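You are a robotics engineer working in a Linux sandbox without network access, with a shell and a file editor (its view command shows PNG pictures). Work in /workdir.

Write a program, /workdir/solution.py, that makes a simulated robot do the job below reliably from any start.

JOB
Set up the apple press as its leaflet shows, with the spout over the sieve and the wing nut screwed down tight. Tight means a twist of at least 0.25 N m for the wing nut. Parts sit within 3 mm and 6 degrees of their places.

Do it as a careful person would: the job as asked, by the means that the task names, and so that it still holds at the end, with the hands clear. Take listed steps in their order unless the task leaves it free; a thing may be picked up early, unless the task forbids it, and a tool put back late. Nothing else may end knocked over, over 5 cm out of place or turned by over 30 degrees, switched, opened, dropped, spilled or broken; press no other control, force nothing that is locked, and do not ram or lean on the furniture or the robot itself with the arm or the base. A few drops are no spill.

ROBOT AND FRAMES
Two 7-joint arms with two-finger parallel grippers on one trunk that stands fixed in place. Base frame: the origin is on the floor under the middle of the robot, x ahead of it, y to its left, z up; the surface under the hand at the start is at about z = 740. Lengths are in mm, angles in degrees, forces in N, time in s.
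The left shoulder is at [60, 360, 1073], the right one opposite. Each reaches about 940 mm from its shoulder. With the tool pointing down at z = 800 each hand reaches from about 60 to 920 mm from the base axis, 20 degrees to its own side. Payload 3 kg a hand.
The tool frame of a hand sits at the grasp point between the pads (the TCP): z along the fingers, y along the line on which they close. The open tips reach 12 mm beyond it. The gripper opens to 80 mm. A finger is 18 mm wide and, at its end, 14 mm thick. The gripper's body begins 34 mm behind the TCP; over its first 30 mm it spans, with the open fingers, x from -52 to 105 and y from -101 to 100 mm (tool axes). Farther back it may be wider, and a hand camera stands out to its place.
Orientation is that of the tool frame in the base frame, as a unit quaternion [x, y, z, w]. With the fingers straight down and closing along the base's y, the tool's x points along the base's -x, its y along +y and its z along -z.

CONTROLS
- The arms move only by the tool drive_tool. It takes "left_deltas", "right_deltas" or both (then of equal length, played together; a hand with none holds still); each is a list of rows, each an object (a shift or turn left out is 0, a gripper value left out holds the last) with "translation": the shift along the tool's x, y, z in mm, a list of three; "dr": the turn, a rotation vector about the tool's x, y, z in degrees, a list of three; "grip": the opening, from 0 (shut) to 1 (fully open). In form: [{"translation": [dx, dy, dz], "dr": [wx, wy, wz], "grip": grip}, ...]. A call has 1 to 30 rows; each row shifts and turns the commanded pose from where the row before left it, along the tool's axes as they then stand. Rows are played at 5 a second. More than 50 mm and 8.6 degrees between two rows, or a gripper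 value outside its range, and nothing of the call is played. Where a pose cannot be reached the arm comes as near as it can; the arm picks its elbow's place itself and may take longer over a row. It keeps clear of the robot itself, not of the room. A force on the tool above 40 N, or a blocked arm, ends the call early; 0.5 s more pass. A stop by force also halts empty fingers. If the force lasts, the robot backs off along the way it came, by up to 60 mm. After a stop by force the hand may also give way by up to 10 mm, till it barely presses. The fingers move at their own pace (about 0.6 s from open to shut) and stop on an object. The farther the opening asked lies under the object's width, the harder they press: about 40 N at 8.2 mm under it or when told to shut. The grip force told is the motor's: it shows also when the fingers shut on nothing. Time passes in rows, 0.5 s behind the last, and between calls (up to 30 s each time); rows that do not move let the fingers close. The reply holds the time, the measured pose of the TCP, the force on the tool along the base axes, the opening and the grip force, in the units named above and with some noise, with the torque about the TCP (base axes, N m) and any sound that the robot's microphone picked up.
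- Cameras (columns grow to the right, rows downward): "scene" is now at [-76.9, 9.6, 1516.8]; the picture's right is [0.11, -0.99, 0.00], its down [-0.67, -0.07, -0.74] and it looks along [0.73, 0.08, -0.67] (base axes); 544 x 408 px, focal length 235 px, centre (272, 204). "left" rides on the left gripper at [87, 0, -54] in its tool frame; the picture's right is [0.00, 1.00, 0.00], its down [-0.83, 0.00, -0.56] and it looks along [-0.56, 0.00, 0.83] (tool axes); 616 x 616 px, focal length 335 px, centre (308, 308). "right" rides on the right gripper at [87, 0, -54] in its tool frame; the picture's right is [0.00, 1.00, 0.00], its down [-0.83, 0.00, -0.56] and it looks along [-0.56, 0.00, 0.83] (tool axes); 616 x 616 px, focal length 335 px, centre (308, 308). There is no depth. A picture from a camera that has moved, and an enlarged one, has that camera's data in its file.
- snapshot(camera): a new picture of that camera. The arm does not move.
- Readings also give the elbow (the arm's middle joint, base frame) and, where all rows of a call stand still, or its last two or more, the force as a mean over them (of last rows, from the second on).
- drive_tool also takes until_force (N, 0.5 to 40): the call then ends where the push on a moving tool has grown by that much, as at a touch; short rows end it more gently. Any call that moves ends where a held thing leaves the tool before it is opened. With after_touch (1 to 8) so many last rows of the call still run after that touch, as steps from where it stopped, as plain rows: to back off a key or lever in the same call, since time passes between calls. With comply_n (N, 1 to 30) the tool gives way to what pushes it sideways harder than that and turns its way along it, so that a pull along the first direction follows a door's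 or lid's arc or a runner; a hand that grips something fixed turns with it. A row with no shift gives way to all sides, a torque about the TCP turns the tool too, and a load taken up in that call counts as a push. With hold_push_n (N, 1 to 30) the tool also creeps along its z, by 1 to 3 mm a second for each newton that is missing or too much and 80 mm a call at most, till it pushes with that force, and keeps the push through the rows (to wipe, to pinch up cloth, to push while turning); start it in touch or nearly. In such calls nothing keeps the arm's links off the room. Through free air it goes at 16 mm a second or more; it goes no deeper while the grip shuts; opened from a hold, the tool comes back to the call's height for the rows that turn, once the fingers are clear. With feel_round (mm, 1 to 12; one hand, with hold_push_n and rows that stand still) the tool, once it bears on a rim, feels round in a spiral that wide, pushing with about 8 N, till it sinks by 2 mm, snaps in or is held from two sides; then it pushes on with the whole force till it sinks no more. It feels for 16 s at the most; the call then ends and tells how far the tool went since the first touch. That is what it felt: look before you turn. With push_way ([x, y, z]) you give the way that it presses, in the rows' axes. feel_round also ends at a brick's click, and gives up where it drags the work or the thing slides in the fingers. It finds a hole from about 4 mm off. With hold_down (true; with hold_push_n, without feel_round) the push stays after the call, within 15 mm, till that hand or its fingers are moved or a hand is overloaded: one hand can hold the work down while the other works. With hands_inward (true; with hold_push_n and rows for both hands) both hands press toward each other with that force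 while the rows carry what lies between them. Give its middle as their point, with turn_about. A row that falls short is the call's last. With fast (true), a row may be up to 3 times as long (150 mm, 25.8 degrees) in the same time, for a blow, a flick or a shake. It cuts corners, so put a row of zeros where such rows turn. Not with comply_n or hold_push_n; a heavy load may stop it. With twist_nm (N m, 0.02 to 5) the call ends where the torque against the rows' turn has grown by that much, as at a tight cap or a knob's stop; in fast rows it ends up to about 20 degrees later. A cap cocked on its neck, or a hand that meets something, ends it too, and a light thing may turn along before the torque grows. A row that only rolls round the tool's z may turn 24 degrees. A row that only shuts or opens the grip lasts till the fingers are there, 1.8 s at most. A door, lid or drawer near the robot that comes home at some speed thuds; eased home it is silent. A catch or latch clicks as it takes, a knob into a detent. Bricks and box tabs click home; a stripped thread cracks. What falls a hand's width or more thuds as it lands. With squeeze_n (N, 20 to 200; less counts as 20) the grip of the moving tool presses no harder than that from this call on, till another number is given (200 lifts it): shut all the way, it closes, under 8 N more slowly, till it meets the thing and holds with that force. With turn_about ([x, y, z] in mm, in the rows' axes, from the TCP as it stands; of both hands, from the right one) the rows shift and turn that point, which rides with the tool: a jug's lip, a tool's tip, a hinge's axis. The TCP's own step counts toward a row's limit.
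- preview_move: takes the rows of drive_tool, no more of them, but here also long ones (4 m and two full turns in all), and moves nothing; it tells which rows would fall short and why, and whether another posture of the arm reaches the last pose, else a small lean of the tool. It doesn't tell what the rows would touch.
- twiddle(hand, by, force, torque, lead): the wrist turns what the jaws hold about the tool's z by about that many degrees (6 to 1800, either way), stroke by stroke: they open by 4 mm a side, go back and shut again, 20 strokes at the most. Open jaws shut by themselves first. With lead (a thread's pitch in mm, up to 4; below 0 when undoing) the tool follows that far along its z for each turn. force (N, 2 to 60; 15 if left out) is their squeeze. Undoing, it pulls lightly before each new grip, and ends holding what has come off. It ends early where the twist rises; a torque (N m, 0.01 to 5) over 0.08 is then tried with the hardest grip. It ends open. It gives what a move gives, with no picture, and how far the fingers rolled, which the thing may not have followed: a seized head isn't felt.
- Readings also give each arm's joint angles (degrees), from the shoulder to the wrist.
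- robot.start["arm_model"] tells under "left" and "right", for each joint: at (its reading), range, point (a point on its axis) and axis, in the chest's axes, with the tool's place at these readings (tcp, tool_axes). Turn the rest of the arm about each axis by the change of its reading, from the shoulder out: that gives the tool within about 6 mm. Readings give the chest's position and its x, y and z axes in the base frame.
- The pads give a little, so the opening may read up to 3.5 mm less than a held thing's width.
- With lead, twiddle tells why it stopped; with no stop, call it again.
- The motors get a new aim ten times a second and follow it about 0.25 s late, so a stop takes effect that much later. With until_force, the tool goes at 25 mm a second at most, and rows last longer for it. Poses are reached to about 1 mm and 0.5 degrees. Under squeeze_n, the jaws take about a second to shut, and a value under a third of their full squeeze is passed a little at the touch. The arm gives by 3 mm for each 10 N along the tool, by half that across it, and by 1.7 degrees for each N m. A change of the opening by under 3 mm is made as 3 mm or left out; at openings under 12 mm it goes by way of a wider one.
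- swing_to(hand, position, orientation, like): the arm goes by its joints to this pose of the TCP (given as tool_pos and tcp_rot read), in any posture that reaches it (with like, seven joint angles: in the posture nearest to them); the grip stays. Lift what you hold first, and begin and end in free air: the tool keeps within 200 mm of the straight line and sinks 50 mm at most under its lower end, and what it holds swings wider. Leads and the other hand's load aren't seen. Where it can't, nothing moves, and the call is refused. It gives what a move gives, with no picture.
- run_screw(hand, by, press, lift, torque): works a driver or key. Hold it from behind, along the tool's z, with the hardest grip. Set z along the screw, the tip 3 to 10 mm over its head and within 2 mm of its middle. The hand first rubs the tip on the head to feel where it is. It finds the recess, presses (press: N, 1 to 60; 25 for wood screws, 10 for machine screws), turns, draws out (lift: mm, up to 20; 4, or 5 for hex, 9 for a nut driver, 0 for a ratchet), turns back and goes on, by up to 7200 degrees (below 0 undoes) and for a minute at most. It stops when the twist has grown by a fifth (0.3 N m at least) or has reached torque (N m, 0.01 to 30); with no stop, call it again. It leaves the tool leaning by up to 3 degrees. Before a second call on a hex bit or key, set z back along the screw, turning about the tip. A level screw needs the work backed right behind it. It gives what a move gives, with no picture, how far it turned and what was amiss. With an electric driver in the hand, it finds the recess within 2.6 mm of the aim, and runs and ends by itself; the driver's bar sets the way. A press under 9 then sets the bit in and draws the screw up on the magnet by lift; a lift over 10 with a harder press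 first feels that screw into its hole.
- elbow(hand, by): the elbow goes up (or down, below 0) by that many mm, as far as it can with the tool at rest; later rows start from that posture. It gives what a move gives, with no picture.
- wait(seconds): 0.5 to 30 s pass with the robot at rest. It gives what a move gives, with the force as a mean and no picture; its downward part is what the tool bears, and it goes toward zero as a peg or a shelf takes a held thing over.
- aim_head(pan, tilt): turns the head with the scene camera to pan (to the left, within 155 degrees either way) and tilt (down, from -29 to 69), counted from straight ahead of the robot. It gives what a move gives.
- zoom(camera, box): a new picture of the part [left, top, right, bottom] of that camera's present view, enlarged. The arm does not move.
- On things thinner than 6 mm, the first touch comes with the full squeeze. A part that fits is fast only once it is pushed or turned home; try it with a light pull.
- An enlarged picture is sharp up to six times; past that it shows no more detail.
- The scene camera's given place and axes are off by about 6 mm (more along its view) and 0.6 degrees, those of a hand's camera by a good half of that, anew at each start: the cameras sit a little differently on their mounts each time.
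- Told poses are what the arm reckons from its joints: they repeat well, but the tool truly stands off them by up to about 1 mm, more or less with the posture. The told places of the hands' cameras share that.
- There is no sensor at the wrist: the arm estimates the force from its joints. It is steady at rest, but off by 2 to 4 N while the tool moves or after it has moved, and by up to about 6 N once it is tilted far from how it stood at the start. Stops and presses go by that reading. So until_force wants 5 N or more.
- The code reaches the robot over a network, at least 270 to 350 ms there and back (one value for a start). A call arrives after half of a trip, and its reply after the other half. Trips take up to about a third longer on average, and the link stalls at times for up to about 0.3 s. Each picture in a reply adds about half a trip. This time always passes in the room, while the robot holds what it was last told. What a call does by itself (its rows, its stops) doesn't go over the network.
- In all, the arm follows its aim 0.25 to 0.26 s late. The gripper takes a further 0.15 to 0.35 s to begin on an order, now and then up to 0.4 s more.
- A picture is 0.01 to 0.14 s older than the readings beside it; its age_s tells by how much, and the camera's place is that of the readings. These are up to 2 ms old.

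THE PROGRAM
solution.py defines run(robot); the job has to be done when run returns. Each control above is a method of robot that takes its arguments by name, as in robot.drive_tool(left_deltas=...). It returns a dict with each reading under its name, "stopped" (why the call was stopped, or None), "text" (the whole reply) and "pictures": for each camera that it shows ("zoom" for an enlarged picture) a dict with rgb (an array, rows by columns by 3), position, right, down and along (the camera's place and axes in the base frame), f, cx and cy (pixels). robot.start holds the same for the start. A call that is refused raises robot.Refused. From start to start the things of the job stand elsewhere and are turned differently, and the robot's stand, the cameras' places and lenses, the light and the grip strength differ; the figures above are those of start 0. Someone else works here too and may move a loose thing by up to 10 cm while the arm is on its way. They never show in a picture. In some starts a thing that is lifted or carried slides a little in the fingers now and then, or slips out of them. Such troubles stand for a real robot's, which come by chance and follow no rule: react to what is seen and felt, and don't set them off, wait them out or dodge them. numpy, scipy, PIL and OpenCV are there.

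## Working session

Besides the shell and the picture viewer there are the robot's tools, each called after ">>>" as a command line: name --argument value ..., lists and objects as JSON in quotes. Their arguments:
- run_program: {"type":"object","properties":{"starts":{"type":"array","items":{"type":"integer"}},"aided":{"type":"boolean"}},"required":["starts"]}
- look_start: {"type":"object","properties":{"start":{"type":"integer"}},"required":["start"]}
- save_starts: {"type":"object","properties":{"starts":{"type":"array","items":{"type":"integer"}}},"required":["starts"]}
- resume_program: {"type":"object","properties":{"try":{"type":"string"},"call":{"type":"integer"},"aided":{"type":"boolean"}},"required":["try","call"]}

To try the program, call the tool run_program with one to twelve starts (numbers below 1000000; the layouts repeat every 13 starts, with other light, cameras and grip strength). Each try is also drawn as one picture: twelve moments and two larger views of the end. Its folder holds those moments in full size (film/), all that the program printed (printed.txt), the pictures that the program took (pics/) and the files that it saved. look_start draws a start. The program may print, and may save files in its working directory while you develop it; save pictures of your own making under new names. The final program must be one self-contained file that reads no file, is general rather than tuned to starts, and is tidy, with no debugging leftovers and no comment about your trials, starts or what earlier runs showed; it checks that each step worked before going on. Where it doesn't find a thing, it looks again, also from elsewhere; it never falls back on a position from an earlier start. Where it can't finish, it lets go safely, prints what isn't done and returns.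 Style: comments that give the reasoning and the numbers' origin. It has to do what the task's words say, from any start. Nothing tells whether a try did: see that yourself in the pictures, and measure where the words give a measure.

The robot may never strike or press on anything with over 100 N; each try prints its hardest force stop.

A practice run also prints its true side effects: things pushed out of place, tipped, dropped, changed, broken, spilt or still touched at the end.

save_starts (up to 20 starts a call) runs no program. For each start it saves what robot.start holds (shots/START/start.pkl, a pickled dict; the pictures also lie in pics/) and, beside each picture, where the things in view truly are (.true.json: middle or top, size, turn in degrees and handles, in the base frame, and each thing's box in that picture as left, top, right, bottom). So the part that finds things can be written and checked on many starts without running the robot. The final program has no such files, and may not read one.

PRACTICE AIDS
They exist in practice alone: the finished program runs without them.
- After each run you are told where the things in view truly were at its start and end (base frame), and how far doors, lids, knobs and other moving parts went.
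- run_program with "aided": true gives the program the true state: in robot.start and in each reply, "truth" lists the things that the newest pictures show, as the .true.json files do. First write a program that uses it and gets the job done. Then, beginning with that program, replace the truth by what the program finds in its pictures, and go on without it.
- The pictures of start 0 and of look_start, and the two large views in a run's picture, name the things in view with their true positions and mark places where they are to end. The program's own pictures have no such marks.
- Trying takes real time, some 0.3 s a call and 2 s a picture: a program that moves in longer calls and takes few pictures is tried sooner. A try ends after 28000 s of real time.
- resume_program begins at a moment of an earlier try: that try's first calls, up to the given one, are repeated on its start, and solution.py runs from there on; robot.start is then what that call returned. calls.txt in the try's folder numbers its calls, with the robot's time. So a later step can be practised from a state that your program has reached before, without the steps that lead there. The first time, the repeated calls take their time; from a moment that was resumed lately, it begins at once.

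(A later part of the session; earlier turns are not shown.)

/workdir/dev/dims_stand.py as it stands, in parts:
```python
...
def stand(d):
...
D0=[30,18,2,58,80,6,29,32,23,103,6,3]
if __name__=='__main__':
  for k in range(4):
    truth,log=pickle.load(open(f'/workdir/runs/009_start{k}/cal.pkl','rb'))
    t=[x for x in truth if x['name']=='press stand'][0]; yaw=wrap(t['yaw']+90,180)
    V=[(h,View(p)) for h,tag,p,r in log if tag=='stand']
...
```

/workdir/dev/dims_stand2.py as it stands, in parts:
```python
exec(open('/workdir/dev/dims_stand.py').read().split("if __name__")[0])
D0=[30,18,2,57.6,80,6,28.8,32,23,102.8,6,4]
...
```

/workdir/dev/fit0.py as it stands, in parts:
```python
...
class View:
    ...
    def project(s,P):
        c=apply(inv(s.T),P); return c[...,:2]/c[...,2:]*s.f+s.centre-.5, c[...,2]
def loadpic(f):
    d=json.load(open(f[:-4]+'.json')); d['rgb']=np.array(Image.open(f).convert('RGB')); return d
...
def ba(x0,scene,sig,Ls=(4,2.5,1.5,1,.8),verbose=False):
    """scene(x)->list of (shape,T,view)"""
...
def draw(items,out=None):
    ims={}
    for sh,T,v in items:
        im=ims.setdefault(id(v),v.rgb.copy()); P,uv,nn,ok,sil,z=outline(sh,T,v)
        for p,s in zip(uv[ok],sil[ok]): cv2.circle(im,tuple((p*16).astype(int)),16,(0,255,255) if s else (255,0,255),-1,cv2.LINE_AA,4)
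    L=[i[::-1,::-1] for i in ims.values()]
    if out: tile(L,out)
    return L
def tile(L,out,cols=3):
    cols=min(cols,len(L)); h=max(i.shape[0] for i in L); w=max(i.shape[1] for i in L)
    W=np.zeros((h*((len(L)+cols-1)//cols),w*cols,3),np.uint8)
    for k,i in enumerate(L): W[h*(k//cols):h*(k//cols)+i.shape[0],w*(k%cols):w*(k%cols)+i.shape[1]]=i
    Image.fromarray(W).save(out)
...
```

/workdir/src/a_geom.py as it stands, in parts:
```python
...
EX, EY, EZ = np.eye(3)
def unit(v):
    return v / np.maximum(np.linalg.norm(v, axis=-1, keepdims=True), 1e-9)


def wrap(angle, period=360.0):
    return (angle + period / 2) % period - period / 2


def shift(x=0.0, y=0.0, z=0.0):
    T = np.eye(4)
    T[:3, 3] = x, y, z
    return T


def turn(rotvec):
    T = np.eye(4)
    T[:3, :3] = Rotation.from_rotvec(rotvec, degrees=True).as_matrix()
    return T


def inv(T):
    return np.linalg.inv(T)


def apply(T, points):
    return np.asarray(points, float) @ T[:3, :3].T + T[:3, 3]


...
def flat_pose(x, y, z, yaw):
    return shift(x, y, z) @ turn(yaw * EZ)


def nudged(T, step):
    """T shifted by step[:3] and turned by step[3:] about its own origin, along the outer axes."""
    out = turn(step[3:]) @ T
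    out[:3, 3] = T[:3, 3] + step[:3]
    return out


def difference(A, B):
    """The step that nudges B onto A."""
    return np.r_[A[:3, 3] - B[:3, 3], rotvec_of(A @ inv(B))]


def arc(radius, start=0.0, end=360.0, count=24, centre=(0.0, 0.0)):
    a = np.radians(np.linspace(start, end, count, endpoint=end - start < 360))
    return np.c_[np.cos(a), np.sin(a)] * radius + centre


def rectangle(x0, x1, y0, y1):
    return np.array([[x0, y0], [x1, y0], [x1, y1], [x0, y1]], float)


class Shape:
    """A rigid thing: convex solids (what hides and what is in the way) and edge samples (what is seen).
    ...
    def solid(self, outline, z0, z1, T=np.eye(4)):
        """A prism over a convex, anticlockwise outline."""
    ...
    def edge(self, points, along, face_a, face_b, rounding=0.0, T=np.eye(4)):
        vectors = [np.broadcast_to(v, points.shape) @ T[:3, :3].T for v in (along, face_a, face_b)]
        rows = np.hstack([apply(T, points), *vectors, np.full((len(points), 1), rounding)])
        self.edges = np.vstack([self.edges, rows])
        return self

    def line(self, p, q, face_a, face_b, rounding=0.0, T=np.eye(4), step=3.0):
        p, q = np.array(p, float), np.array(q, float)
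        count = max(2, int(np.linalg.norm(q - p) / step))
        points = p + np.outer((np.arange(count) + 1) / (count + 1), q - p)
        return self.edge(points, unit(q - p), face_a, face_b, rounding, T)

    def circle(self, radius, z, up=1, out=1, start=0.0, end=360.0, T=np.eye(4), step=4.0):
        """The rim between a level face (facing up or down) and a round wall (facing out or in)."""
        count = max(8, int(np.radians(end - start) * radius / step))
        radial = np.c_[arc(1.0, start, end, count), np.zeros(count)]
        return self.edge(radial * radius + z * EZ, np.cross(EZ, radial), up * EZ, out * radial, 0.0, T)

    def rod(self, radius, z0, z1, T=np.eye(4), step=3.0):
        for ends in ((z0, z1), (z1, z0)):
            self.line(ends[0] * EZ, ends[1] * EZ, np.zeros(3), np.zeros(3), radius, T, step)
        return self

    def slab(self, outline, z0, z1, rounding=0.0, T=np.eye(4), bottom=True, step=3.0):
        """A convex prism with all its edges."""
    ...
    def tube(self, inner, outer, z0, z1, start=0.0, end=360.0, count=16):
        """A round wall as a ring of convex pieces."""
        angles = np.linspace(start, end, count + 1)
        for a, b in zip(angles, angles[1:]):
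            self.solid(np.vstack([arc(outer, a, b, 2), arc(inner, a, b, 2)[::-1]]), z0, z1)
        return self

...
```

```bash
cd /workdir; cat > dev/t.py <<'E'
exec(open('/workdir/dev/fit0.py').read())
L=[]
for k in (0,1):
    truth,log=pickle.load(open(f'/workdir/runs/009_start{k}/cal.pkl','rb'))
    for h,tag,p,r in log:
        if tag=='finger' and (h=='left' or k==0) and len(L)<3: L.append(p['rgb']); print(p['f'],p['cx'],p['cy'],r[h+'_opening'])
        if tag=='full':
            T=np.eye(4);T[:3,:3]=Rotation.from_quat(r[h+'_tcp_rot']).as_matrix();T[:3,3]=r[h+'_tool_pos']
            print(p['f']); print((inv(T)@View(p).told)[:3])
tile(L,'/tmp/m.png')
E
python3 dev/t.py
```

```text
334.8
[[ -0.    -0.83  -0.56  86.4 ]
 [  1.    -0.    -0.     0.  ]
 [  0.    -0.56   0.83 -53.1 ]]
1874.7 1220.8 -515.2 79.9
1874.7 -604.8 -515.2 79.9
334.8
[[  0.    -0.83  -0.56  86.  ]
 [  1.    -0.     0.     1.09]
 [ -0.    -0.56   0.83 -54.  ]]
1874.7 1220.8 -515.2 79.9
334.8
[[  0.    -0.83  -0.56  86.5 ]
 [  1.     0.     0.    -0.07]
 [  0.    -0.56   0.83 -53.6 ]]
334.8
[[  0.    -0.83  -0.56  85.3 ]
 [  1.    -0.     0.     0.49]
 [ -0.    -0.56   0.83 -53.7 ]]
```

View /tmp/m.png

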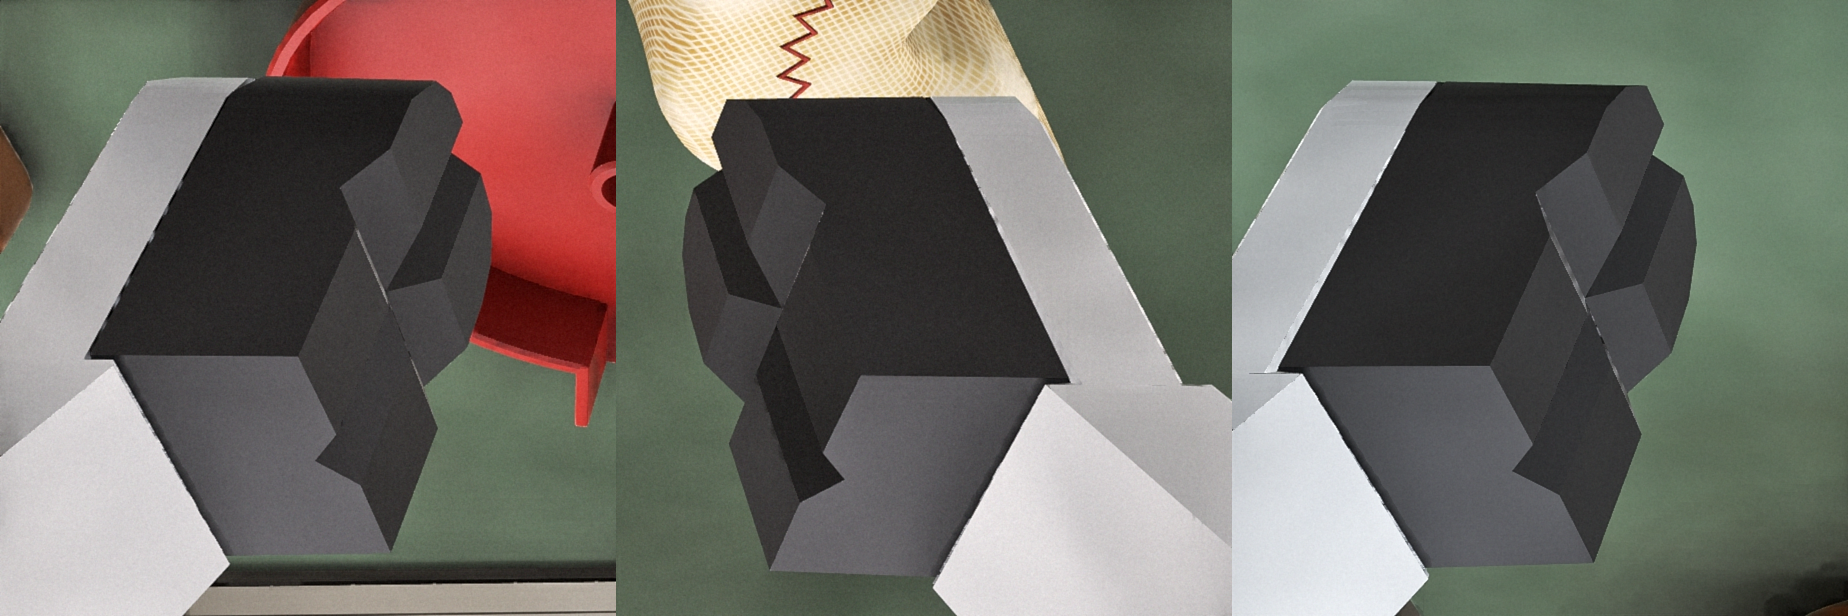

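```bash
cd /workdir; cat > dev/dims_fing.py <<'E'
exec(open('/workdir/dev/dims_stand.py').read().split("if __name__")[0])
D0=[30,18,2,57.75,80,6.8,28.75,32,23.2,102.8,6,3.6]
def pads(d):
    px,zt,yb,yc,ztip,x0=d; s=Shape()
    for g in (1,-1):
        T=shift(x0)
        def ln(p,q,a,b,r=0):
            p,q=np.array(p,float),np.array(q,float); s.edge(p+np.outer(np.linspace(0,1,12),q-p),unit(q-p),a,b,r,T)
        ln((px,g*yb,-4),(px,g*yb,8),EX,EX)
        ln((px,g*41,zt),(px,g*47,zt),EX,-EZ)
        ln((-px,g*41,zt),(-px,g*47,zt),-EX,-EZ)
        ln((6,g*yc,zt),(-6,g*yc,zt),-EZ,-EZ)
        ln((7,g*40,zt),(3,g*40,zt),-EZ,-g*EY); ln((-7,g*40,zt),(-3,g*40,zt),-EZ,-g*EY)
        ln((px-2,g*41,ztip-2),(px-2,g*51,ztip-2),EX,EZ,2)
    return s
def toolpose(r,h):
    T=np.eye(4);T[:3,:3]=Rotation.from_quat(r[h+'_tcp_rot']).as_matrix();T[:3,3]=r[h+'_tool_pos'];return T
sh=stand(D0); F0=[8.75,-5.5,49,48,11.5,0]
for k in range(4):
    truth,log=pickle.load(open(f'/workdir/runs/009_start{k}/cal.pkl','rb'))
    t=[x for x in truth if x['name']=='press stand'][0]; yaw=wrap(t['yaw']+90)
    V=[(h,View(p)) for h,tag,p,r in log if tag=='stand']
    W=[(h,View(p),toolpose(r,h)) for h,tag,p,r in log if tag=='finger']
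    for hh in ('left','right'):
        M=np.array([difference(inv(toolpose(r,h))@View(p).told,inv(W[0 if hh=='left' else 2][2])@W[0 if hh=='left' else 2][1].told) for h,tag,p,r in log if h==hh]); print('told mount spread',M.std(0))
    def scene(x,fing=True):
        T=flat_pose(t['centre'][0]+x[0],t['centre'][1]+x[1],740,yaw+x[2])@shift(30); out=[]
        for i,(h,v) in enumerate(V):
            v.T=v.told@nudged(np.eye(4),x[3:9] if h=='left' else x[9:15])
            if len(x)>21: v.T=nudged(v.T,x[21+3*i:24+3*i].tolist()+[0,0,0])
            out.append((sh,T,v))
        if fing:
          ps=pads(x[15:21])
          for h,v,Tt in W:
            v.T=v.told@nudged(np.eye(4),x[3:9] if h=='left' else x[9:15]); out.append((ps,Tt,v))
        return out
    sig=[1,1,1]+[4,4,4,.5,.5,.5]*2+[.01,1,1,1,1,.01]
    x=ba(np.r_[np.zeros(15),F0],lambda x:scene(x,False),sig,Ls=(6,4,3,2,1.5))
    x=ba(np.r_[x,np.zeros(3*len(V))],lambda x:scene(x,False),sig+[.3]*3*len(V),Ls=(1.5,1))
    print('stand only',x[3:9],x[9:15])
    x=ba(x,scene,sig+[.3]*3*len(V),Ls=(2,1.5,1,.5,.4,.3),verbose=True)
    print(x[:3],x[3:9],x[9:15]); print(x[15:21])
    if k==1: draw(scene(x)[-4:-1],'/tmp/m.png')
E
time python3 dev/dims_fing.py
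```

```text
told mount spread [0.2  0.45 0.26 0.08 0.08 0.14]
told mount spread [0.75 0.43 0.22 0.08 0.07 0.15]
stand only [ 2.66 -1.67 -0.54  0.2  -0.17 -0.46] [ 2.61 -1.34  1.49 -0.1  -0.11  0.1 ]
n 5051 mad 0.107
[0.4  0.35 0.42] [ 1.68 -1.58 -0.68  0.21 -0.13 -0.53] [ 1.67 -2.02  1.33 -0.15 -0.03  0.03]
[ 8.75 -5.68 48.86 48.04 10.27 -0.  ]
told mount spread [0.2  0.47 0.17 0.09 0.04 0.14]
told mount spread [0.37 0.57 0.16 0.12 0.05 0.19]
stand only [-2.82  2.84 -3.98  0.21  0.09 -0.05] [ 0.7  -0.7   1.97 -0.08 -0.12  0.04]
n 5032 mad 0.113
[ 0.33  0.41 -0.1 ] [-2.96  2.96 -3.98  0.22  0.1  -0.04] [ 0.44 -0.86  1.92 -0.09 -0.09  0.03]
[ 8.75 -5.87 48.68 47.74 10.05 -0.  ]
told mount spread [0.19 0.38 0.18 0.06 0.04 0.15]
told mount spread [0.78 0.68 0.31 0.17 0.07 0.17]
stand only [ 0.01 -0.13  0.3  -0.12  0.06 -0.04] [-1.14  4.34 -1.78  0.04 -0.07 -0.2 ]
n 5110 mad 0.079
[-0.47  0.72  0.48] [-0.27 -0.22  0.24 -0.13  0.1  -0.09] [-1.56  4.02 -1.79  0.01 -0.02 -0.24]
[ 8.75 -5.32 49.38 48.43 10.91 -0.  ]
told mount spread [0.4  0.47 0.19 0.09 0.08 0.16]
told mount spread [0.99 0.41 0.36 0.08 0.12 0.15]
stand only [-0.74 -2.16 -1.35 -0.4   0.24 -0.06] [-1.35  0.69 -5.93  0.26 -0.05  0.09]
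n 4728 mad 0.112
[-0.92  0.55  0.54] [-0.76 -2.4  -1.12 -0.43  0.27 -0.11] [-2.34  1.04 -5.98  0.28  0.06  0.03]
[ 8.75 -4.83 49.61 48.65 11.49  0.  ]
real	0m17.996s
user	0m23.335s
sys	0m0.261s
```

View /tmp/m.png

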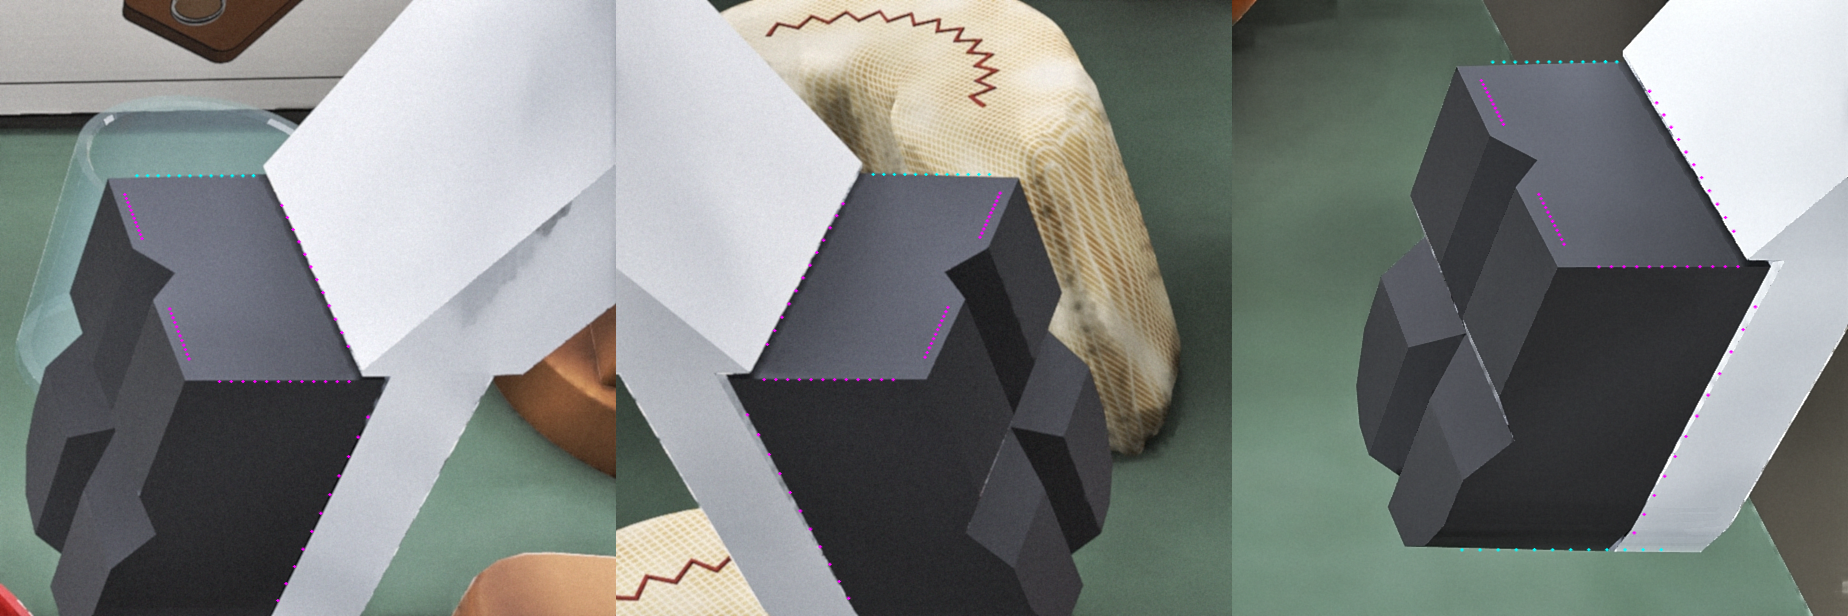

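```bash
cd /workdir; cat > dev/t.py <<'E'
exec(open('/workdir/dev/fit0.py').read())
np.set_printoptions(precision=4)
def toolpose(r,h):
    T=np.eye(4);T[:3,:3]=Rotation.from_quat(r[h+'_tcp_rot']).as_matrix();T[:3,3]=r[h+'_tool_pos'];return T
for h in ('left','right'):
  M=[]
  for k in range(26):
    s=pickle.load(open(f'shots/{k}/start.pkl','rb'))
    T=inv(toolpose(s,h))@View(s['pictures'][h]).told; M.append(np.r_[T[:3,3],T[:3,2],T[:3,0],s['pictures'][h]['f'],s['pictures']['scene']['f'],s[h+'_opening']])
  M=np.array(M); print(M.mean(0)); print(M.std(0)); print(M[:4,[0,1,2,9,10]])
truth,log=pickle.load(open(f'/workdir/runs/009_start0/cal.pkl','rb'))
for h,tag,p,r in log[:6]: print(tag,r['clock'],r[h+'_tool_pos'],p['position'],p.get('age_s'))
print(s['pictures']['left'].keys())
E
python3 dev/t.py
```

```text
[ 86.6194   0.0528 -53.4615  -0.5624   0.0003   0.8269   0.0002   1.      -0.0002 334.8    235.7038  79.9846]
[ 0.3114  0.3134  0.1296  0.0008  0.0011  0.0005  0.0009  0.      0.0012  0.     17.9097  0.0863]
[[ 86.2      0.5    -53.4    334.8    235.3   ]
 [ 86.3008   0.3274 -53.6    334.8    235.9   ]
 [ 86.8      0.2    -53.6    334.8    232.9   ]
 [ 86.6153   0.327  -53.454  334.8    271.9   ]]
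[ 86.5894   0.0663 -53.6595  -0.5624   0.0001   0.8269   0.0002   1.       0.     334.8    235.7038  79.9846]
[ 0.817   0.9353  0.7335  0.0007  0.0012  0.0005  0.0012  0.      0.0009  0.     17.9097  0.0863]
[[ 86.    1.4 -53.9 334.8 235.3]
 [ 85.7   0.7 -53.5 334.8 235.9]
 [ 87.5   0.8 -54.  334.8 232.9]
 [ 86.9   1.6 -54.  334.8 271.9]]
full 5.2 [479.9, 380.0, 950.6] [ 393.5  380.  1003.7] 0.021
finger 5.2 [479.9, 380.0, 950.6] [ 393.6  380.1 1003.8] 0.045
finger 5.2 [479.9, 380.0, 950.6] [ 393.6  380.1 1003.9] 0.024
stand 11.2 [537.1, 27.9, 1081.2] [ 450.6   28.5 1134.5] 0.036
stand 15.2 [577.4, 125.5, 1069.1] [ 521.6  192.2 1122.6] 0.019
stand 18.4 [656.9, 146.8, 1069.9] [ 672.1  232.1 1123.6] 0.042
dict_keys(['position', 'right', 'down', 'along', 'f', 'cx', 'cy', 'age_s', 'rgb'])
```

```bash
cd /workdir; cat > dev/t.py <<'E'
exec(open('/workdir/dev/fit0.py').read())
def toolpose(r,h):
    T=np.eye(4);T[:3,:3]=Rotation.from_quat(r[h+'_tcp_rot']).as_matrix();T[:3,3]=r[h+'_tool_pos'];return T
M=np.eye(4); M[:3,:3]=np.array([[0,1,0],[-.8269,0,-.5624],[-.5624,0,.8269]]).T; M[:3,3]=[86.6,0,-53.5]
for k in (0,3):
  truth,log=pickle.load(open(f'/workdir/runs/009_start{k}/cal.pkl','rb'))
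  s=pickle.load(open(f'shots/{k}/start.pkl','rb'))
  for h in ('left','right'): print(h,'start',difference(View(s['pictures'][h]).told@inv(M),toolpose(s,h)))
  for h,tag,p,r in log:
    if tag!='finger': print(h,tag,difference(View(p).told@inv(M),toolpose(r,h)),r[h+'_joint angles'])
E
python3 dev/t.py
```

```text
left start [ 0.4   0.47 -0.09 -0.02 -0.01 -0.01]
right start [ 0.59  1.43  0.38 -0.03  0.01  0.04]
left full [ 0.2  -0.08 -0.39 -0.03 -0.   -0.03] [-0.7, -10.7, -2.1, 150.7, -0.7, 40.0, -2.2]
left stand [ 0.09  0.55 -0.22 -0.03  0.01 -0.01] [14.6, 5.7, 20.9, 110.4, -2.2, 64.3, 36.4]
left stand [-0.    0.44  0.05 -0.08  0.03 -0.  ] [7.2, 3.8, 17.4, 114.2, -1.0, 62.2, -24.6]
left stand [-0.02  0.15  0.04 -0.   -0.12  0.29] [3.2, 15.6, 18.4, 99.0, -5.5, 66.1, -77.3]
left stand [ 0.42  0.64  0.05  0.18  0.16 -0.2 ] [1.1, -17.2, 16.5, 140.3, 23.9, 41.2, -48.1]
left stand [ 0.05  0.26 -0.58 -0.08  0.04 -0.32] [-19.0, -17.0, 52.3, 141.1, -1.2, 28.8, 35.7]
left stand [-0.25  0.19 -0.03  0.06 -0.05  0.04] [-9.1, 30.2, 56.1, 90.0, -25.7, 73.8, 100.3]
left stand [-0.05  0.27 -0.14 -0.09  0.06  0.07] [-23.9, 38.0, 66.5, 83.8, -24.8, 91.8, 43.1]
right full [0.56 1.24 0.45 0.1  0.04 0.04] [0.1, -10.7, -2.8, 150.8, -0.9, 40.0, -1.9]
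right stand [ 0.29  0.76  0.49  0.23 -0.11  0.04] [18.6, 12.1, 22.3, 102.4, -5.1, 66.7, 42.6]
right stand [ 0.38  1.44  0.31 -0.01  0.05 -0.08] [8.3, 8.0, 21.4, 109.3, -2.8, 63.1, -19.4]
right stand [ 0.4   1.42  0.   -0.05 -0.05 -0.16] [3.9, 20.1, 23.4, 93.4, -8.1, 68.2, -70.8]
right stand [-0.03  1.23  0.2  -0.15  0.07  0.24] [1.2, -14.0, 22.7, 137.2, 21.6, 39.4, -40.5]
right stand [0.28 0.8  0.22 0.01 0.01 0.02] [-18.2, -9.5, 55.9, 134.7, -14.3, 31.5, 49.6]
right stand [-0.08  1.59  0.2   0.04 -0.17  0.22] [2.5, 35.7, 50.6, 79.6, -27.2, 77.8, 103.7]
right stand [ 0.92  0.7   0.12 -0.11  0.01 -0.28] [-13.0, 40.2, 60.6, 76.6, -23.8, 92.8, 44.9]
left start [-0.01  0.35 -0.03 -0.03 -0.01  0.03]
right start [-0.36  1.53  0.41 -0.05  0.06 -0.02]
left full [-0.09  0.25 -0.35 -0.03  0.11 -0.01] [6.1, -10.8, -9.2, 150.9, -2.7, 39.5, -1.0]
left stand [ 0.22  0.18 -0.03 -0.2  -0.03 -0.01] [17.2, -7.6, 10.8, 125.8, 1.5, 61.8, 27.4]
left stand [ 0.35  0.5  -0.05 -0.07  0.02  0.31] [14.6, -7.0, 1.3, 126.7, 0.5, 60.4, -34.9]
left stand [-0.03  0.67  0.34 -0.05 -0.02  0.21] [12.8, 5.2, -1.0, 112.1, 0.3, 62.8, -88.3]
left stand [-0.07  0.5  -0.01 -0.05  0.04 -0.01] [11.4, -26.0, -4.1, 148.6, 16.7, 43.3, -53.1]
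left stand [ 0.28  0.37 -0.29 -0.1   0.02 -0.35] [-6.5, -28.1, 33.6, 154.7, 8.5, 26.8, 20.4]
left stand [-0.3   1.19 -0.02 -0.25 -0.01 -0.07] [-19.8, 9.0, 52.3, 110.0, -7.9, 64.7, 85.3]
left stand [ 0.09  0.23 -0.29  0.09  0.14  0.15] [-32.6, 15.1, 55.1, 101.7, -6.4, 83.6, 24.2]
right full [-0.47  1.62 -0.11 -0.05  0.07  0.09] [-0.1, -10.6, -2.7, 150.7, -0.9, 40.0, -2.1]
right stand [-0.26  1.42 -0.32  0.08  0.05  0.06] [24.9, 20.2, 26.2, 92.1, -9.2, 70.1, 52.7]
right stand [ 0.24  1.28 -0.66 -0.09  0.15 -0.22] [11.6, 13.3, 28.8, 103.3, -7.0, 65.0, -7.5]
right stand [-0.73  1.94  0.54 -0.08  0.06 -0.05] [6.7, 24.7, 31.5, 88.9, -13.3, 70.3, -59.5]
right stand [-0.41  1.74  0.45 -0.3   0.12  0.38] [2.7, -11.7, 32.2, 134.5, 18.8, 37.2, -27.4]
right stand [-0.49  1.88  0.28  0.05  0.08  0.2 ] [-7.3, 3.7, 56.5, 124.1, -33.9, 41.9, 71.7]
right stand [ 0.04  1.24  0.55 -0.06 -0.26 -0.  ] [19.0, 43.7, 45.7, 64.1, -29.5, 83.3, 109.1]
right stand [-0.35  1.42  0.35 -0.09  0.1  -0.04] [0.3, 44.2, 57.9, 68.5, -24.5, 94.2, 52.4]
```

```bash
cd /workdir; cat > dev/dims_parts.py <<'E'
exec(open('/workdir/dev/fit0.py').read())
import sys
MT={'l':nudged(np.eye(4),np.array([1.9,-1.7,-0.4,0.2,-0.15,-0.5])),'r':nudged(np.eye(4),np.array([2.,-1.8,1.8,-0.13,-0.08,0.07]))}
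def V(n,h): return View(loadpic(f'/workdir/runs/007_start0/pics/{n:03d}_zoom.png'),MT[h])
def C(s,r,z,n=40,**k): return s.circle(r,z,step=np.radians(k.get('end',360)-k.get('start',0))*r/(n+.5),**k)
def Ln(s,p,q,a,b,r=0,n=10,T=np.eye(4)): return s.line(p,q,a,b,r,T,step=np.linalg.norm(np.array(p,float)-q)/(n+.5))
def beaker(d):
    ro,ri,zt,zb=d; s=Shape(); C(s,ro,zt); C(s,ri,zt,out=-1); C(s,ro,zb); return s
def sieve(d):
    ro,zt,zc,rb,ri,zi,zb=d; s=Shape(); C(s,ro,zt); C(s,ro,zc,up=-1); C(s,rb,zb,up=-1); C(s,ri,zi,out=-1); s.rod(rb,2,12); s.solid(arc(ro),zc,zt-3); return s
def plate(d):
    R,zt,rh,zh,ri,zb,ch=d; s=Shape(); C(s,R,zt-ch); C(s,R-ch,zt); C(s,R,zb,up=-1); C(s,rh,zh); C(s,ri,20,out=-1); s.solid(arc(rh),0,20); return s
def pan(d):
    ro,ri,zt,zb,rh,ri2,zh,w,L,wi,zs,zf=d; s=Shape(); k=dict(start=15,end=345); C(s,ro,zt,**k); C(s,ri,22,out=-1,**k); C(s,ro,zb,up=-1,**k); C(s,rh,zh); C(s,ri2,zh,out=-1)
    C(s,rh,zf,up=-1)
    for g in (1,-1):
        Ln(s,(78,g*w,zs),(L-1,g*w,zs),EZ,g*EY); Ln(s,(78,g*wi,zs),(L-1,g*wi,zs),EZ,-g*EY); Ln(s,(L,g*w,zs),(L,g*wi,zs),EZ,EX,n=3)
    Ln(s,(L,-6,zf),(L,6,zf),EZ,EX)
    s.solid(arc(rh),0,zh).tube(ri,ro,0,22,10,350); return s
def board(d):
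    R,zt,y0,rn,bl,b0,b1,zb,rr=d; s=Shape(); k=dict(start=5,end=175); C(s,R,zt,**k); C(s,R,0,up=-1,**k); C(s,rn,zt,out=-1,n=10,start=20,end=160)
    for g in (1,-1):
        Ln(s,(g*9,y0,zt),(g*53,y0,zt),EZ,-EY); Ln(s,(g*9,y0,0),(g*53,y0,0),-EZ,-EY); Ln(s,(g*(bl-rr),b0+2,zb-rr),(g*(bl-rr),b1-2,zb-rr),EZ,g*EX,rr)
    Ln(s,(-32,b0+rr,zb-rr),(32,b0+rr,zb-rr),EZ,-EY,rr,20);Ln(s,(-32,b1-rr,zb-rr),(32,b1-rr,zb-rr),EZ,EY,rr,20); Ln(s,(-32,b0,zt),(32,b0,zt),-EZ,-EY,0,20)
    s.solid(rectangle(-bl,bl,b0,b1),0,zb); return s
def cage(d):
    ri,ro,w,zt,rh,h0,h1,h2,h3,rr=d; s=Shape()
    for k in range(20):
        T=turn(EZ*18*k); s.solid(rectangle(ri,ro,-w,w),0,zt,T)
        Ln(s,(ro-rr,-5,zt-rr),(ro-rr,5,zt-rr),EZ,EX,rr,3,T); Ln(s,(ri+rr,-5,zt-rr),(ri+rr,5,zt-rr),EZ,-EX,rr,3,T)
        for g in (1,-1): Ln(s,(ri+1,g*(w-rr),zt-rr),(ro-1,g*(w-rr),zt-rr),EZ,g*EY,rr,2,T)
        Ln(s,(ro-rr,-5,rr),(ro-rr,5,rr),-EZ,EX,rr,3,T)
    for z,u in ((h0,-1),(h1,1),(h2,-1),(h3,1)): s.edge(np.c_[arc(rh,count=40),np.full(40,z)],np.cross(EZ,np.c_[arc(1,count=40),np.zeros(40)]),np.c_[arc(1,count=40),np.zeros(40)],np.c_[arc(1,count=40),np.zeros(40)])
    return s
def nut(d):
    R,H,t,z0,z1,x2,z3,rr,rb,z4=d; s=Shape(); C(s,R,0,up=-1); C(s,R-.7,H-.7); C(s,rb,0,up=-1,out=-1,n=12); s.line(0*EZ,7*EZ,0*EZ,0*EZ,R,step=1); s.line(7*EZ,0*EZ,0*EZ,0*EZ,R,step=1); s.solid(arc(R),0,H)
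    for g in (1,-1):
        pts=np.array([(15,z0),(40,z1),(40,z4),(x2,z4),(15,z3)])*[g,1]
        for p,q in zip(pts,pts[1:]):
            dd=unit(q-p); n=g*np.array([dd[1],0,-dd[0]])
            for e in (1,-1): Ln(s,np.array([p[0],e*(t-rr),p[1]])-rr*n,np.array([q[0],e*(t-rr),q[1]])-rr*n,e*EY,n,rr,6)
    return s
def block(d):
    return Shape().slab(rectangle(-42,42,-10,10),0,20,d[0],step=3.33)
JOBS={
'beaker':(beaker,[28,25.5,50,3],[3,7],'l',flat_pose(592,168,740,0)),
'sieve':(sieve,[29,26,17,23.5,21,25,0],[10,14],'l',flat_pose(576,280,740,0)),
'pan':(pan,[77,74,21.3,0,9,6.5,22,12,98,9,22,3],[32,35],'l',flat_pose(747,256,740,-11)@shift(-10.5)),
'plate':(plate,[38,8,15,19,6.5,0,1.5],[47,51],'r',flat_pose(615,-357,740,0)),
'board':(board,[54,14,.75,7.5,34,22,38,32,1],[54,58],'r',flat_pose(703,-326,740,-89)@shift(0,-27.4)),
'cage':(cage,[55.5,62,7.3,80,63,8,18,62,72,1],[61,65],'r',flat_pose(761,-158,740,-16+0)),
'nut':(nut,[15,30,4,8,16,27,29,1,6,40],[17,21],'l',flat_pose(520,455,755,87-180)@turn(-90*EX)@shift(0,0,-20)),
'block':(block,[1],[68,72],'r',flat_pose(581,-236,740,-11)),
}
L=[]
for name in sys.argv[1:]:
    fn,D,ns,h,T0=JOBS[name]; vs=[V(n,h) for n in ns]; t0=[v.T.copy() for v in vs]
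    def scene(x):
        T=nudged(T0,np.r_[x[:2],0,0,0,x[2]]); sh=fn(x[9:])
        for v,t,d in zip(vs,t0,(x[3:6],x[6:9])): v.T=nudged(t,np.r_[d,0,0,0])
        return [(sh,T,v) for v in vs]
    x=ba(np.r_[np.zeros(9),D],scene,[2,2,3]+[.3]*6+[.03]*len(D),Ls=(3,2))
    x=ba(x,scene,[2,2,3]+[.3]*6+[.7]*len(D),Ls=(2,1.5,1,.7,.5),verbose=True)
    print(name,x[:9]); print('  ',np.array(D)); print('  ',x[9:]); L+=draw(scene(x))[1:]
tile(L,'/tmp/m.png')
E
python3 dev/dims_parts.py beaker sieve pan plate board cage nut block
```

```text
n 214 mad 0.038
beaker [ 0.37  0.2   0.    0.31  0.13  0.5  -0.31 -0.14  0.06]
   [28.  25.5 50.   3. ]
   [27.93 25.7  49.73  3.51]
n 197 mad 0.039
sieve [ 0.61  0.17  0.    0.41  0.26  0.1  -0.42 -0.27  0.35]
   [29.  26.  17.  23.5 21.  25.   0. ]
   [29.07 25.61 17.46 23.55 20.84 24.55  0.53]
n 480 mad 0.067
pan [-0.89  0.45 -0.33 -0.01 -0.06  1.    0.03  0.05  1.42]
   [77.  74.  21.3  0.   9.   6.5 22.  12.  98.   9.  22.   3. ]
   [76.78 73.59 21.05  2.23  8.74  6.33 23.8  12.11 98.94  8.82 20.79  3.99]
n 313 mad 0.03
plate [ 0.21  0.67  0.01  0.38 -0.06  0.52 -0.39  0.05  0.44]
   [38.   8.  15.  19.   6.5  0.   1.5]
   [37.91  7.05 15.08 18.22  6.61  0.1   1.97]
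n 297 mad 0.059
board [ 0.58  1.3   0.12  0.89 -0.1   0.68 -0.9   0.07  1.09]
   [54.   14.    0.75  7.5  34.   22.   38.   32.    1.  ]
   [53.8  13.51  0.82  7.11 34.1  21.85 37.19 31.87  1.81]
n 531 mad 0.064
cage [ 0.62  1.35  0.2   0.35 -0.06  0.71 -0.37  0.03  0.75]
   [55.5 62.   7.3 80.  63.   8.  18.  62.  72.   1. ]
   [54.84 62.11  7.7  79.56 63.42  8.53 19.25 60.11 72.62  0.53]
n 249 mad 0.067
nut [ 0.01  0.69 -0.48  0.16  0.03  0.11 -0.16 -0.04  0.37]
   [15 30  4  8 16 27 29  1  6 40]
   [15.05 30.74  3.6   7.18 16.15 26.22 30.06  1.01  5.65 39.77]
n 160 mad 0.05
block [ 0.39  1.13 -0.13  0.31 -0.07 -0.02 -0.32  0.04  0.17]
   [1]
   [1.35]
```

View /tmp/m.png

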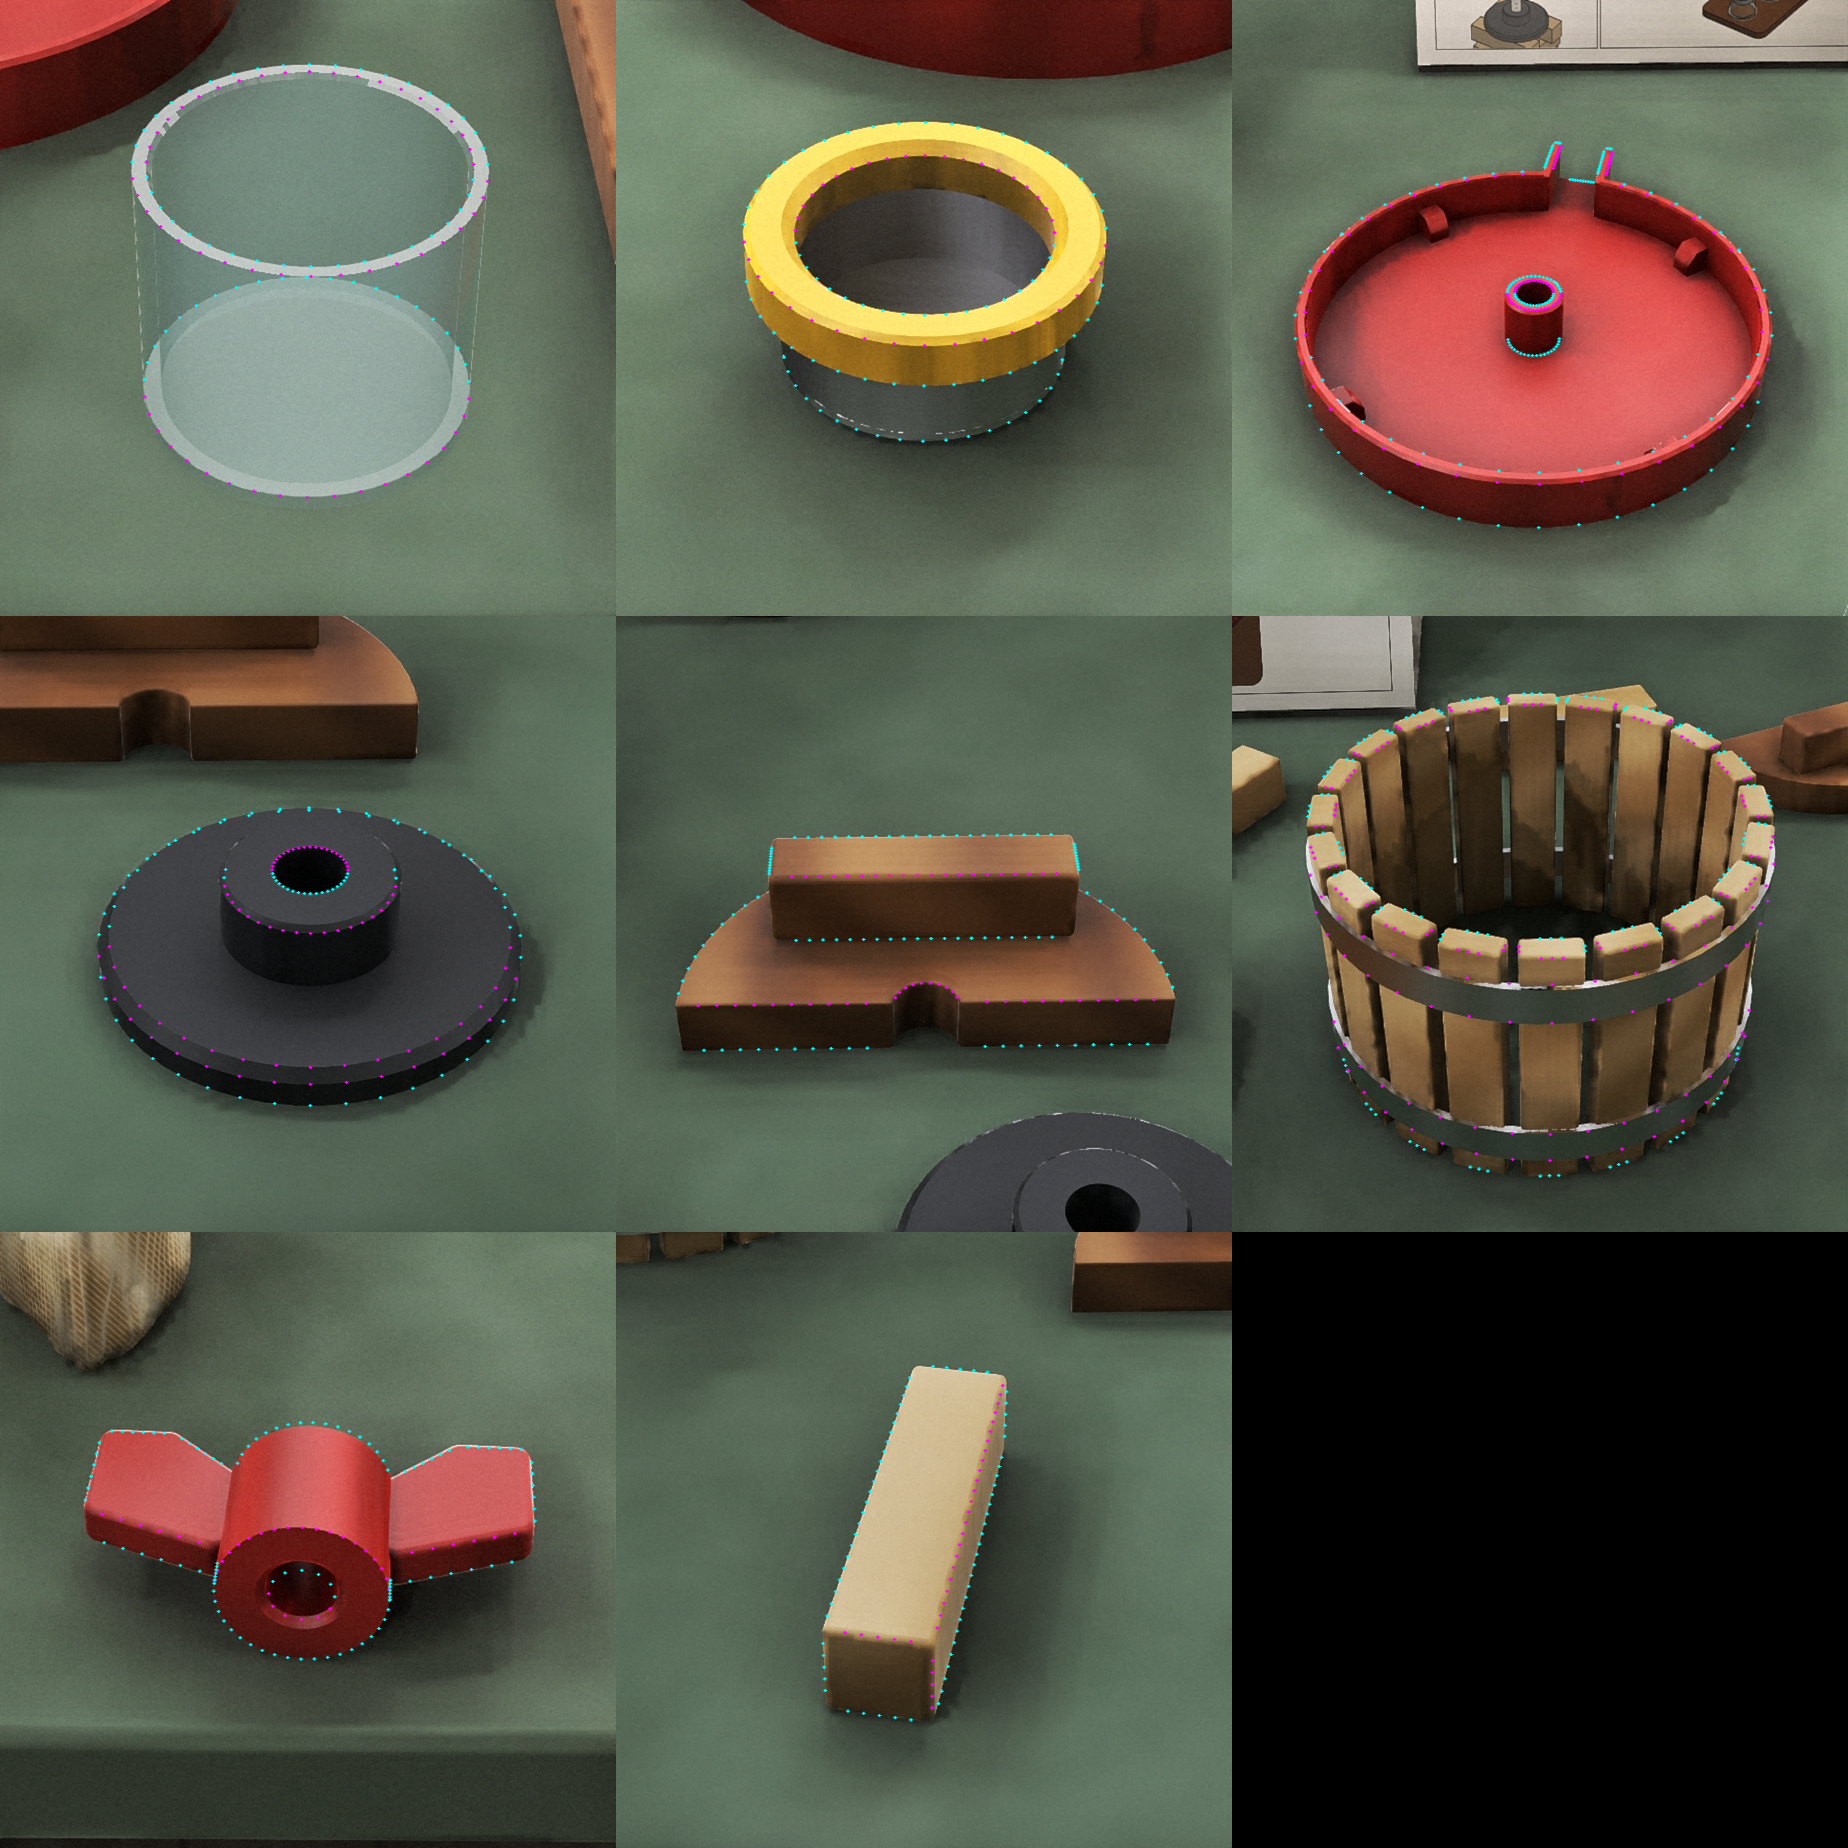

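```bash
cd /workdir; cat > dev/t.py <<'E'
exec(open('/workdir/dev/dims_parts.py').read().split("def C(")[0])
def rect(v,T,z,ext=(-60,60,-10,65),k=5):
    X,Y=np.meshgrid(np.arange(ext[0],ext[1],1/k),np.arange(ext[3],ext[2],-1/k))
    uv,_=v.project(apply(T,np.dstack([X,Y,np.full_like(X,z)]))); uv=uv.astype(np.float32)
    im=cv2.remap(v.rgb,uv[...,0],uv[...,1],cv2.INTER_LINEAR); o=(int(-ext[0]*k),int(ext[3]*k))
    for r in (12,30,34,52.5): cv2.circle(im,o,int(r*k),(0,0,255),1)
    cv2.line(im,(0,o[1]),(600,o[1]),(0,0,255)); cv2.line(im,(o[0],0),(o[0],600),(0,0,255)); return im
A=flat_pose(638.3,513.3,740,-144)@shift(0,-27); B=flat_pose(833.3,457.3,740,-78)@shift(0,-27)
L=[rect(V(24,'l'),A,72),rect(V(28,'l'),A,72),rect(V(39,'l'),B,72),rect(V(42,'l'),B,72),rect(V(39,'l'),B,0),rect(V(42,'l'),B,0)]
tile(L,'/tmp/m1.png')
# leaflet top view
im=np.array(Image.open('/workdir/runs/005_start0/pics/006_zoom.png').convert('RGB'))[::-1,::-1].copy()
g=im.astype(float); m=((g[...,0]-g[...,2]>15)|(g.sum(2)<200)).astype(np.uint8); m[:120]=0; m[:,:80]=0; m[:,460:]=0; m[603:]=0
n,lab,st,_=cv2.connectedComponentsWithStats(m); c=max(cv2.findContours((lab==1+st[1:,4].argmax()).astype(np.uint8),0,1)[0],key=len)[:,0].astype(float)
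def ln(sel): 
    vx,vy,x,y=cv2.fitLine(c[sel].astype(np.float32),cv2.DIST_HUBER,0,.01,.01)[:,0]; return np.cross([x,y,1],[x+vx,y+vy,1])
mid=(c[:,1]>200)&(c[:,1]<540); mx=(c[:,0]>160)&(c[:,0]<370)
l,r,t,b=ln(mid&(c[:,0]<200)),ln(mid&(c[:,0]>300)),ln(mx&(c[:,1]<200)),ln(mx&(c[:,1]>500))
P=np.array([np.cross(*p) for p in ((l,t),(r,t),(r,b),(l,b))]); P=P[:,:2]/P[:,2:]
k=9; H=cv2.getPerspectiveTransform(P.astype(np.float32),((np.array([[-85.3,-90.3],[85.3,-90.3],[85.3,150.3],[-85.3,150.3]])+65)*k).astype(np.float32))
o=cv2.warpPerspective(im,H,(130*k,130*k),flags=cv2.INTER_CUBIC); o=np.clip(o*2.,0,255).astype(np.uint8)
for v in (-42,-32,-12,0,12,32,42):
    cv2.line(o,((v+65)*k,0),((v+65)*k,130*k),(0,255,255)); cv2.line(o,(0,(v+65)*k),(130*k,(v+65)*k),(0,255,255))
Image.fromarray(o).save('/tmp/m.png')
E
python3 dev/t.py
```

```text
(no output)
```

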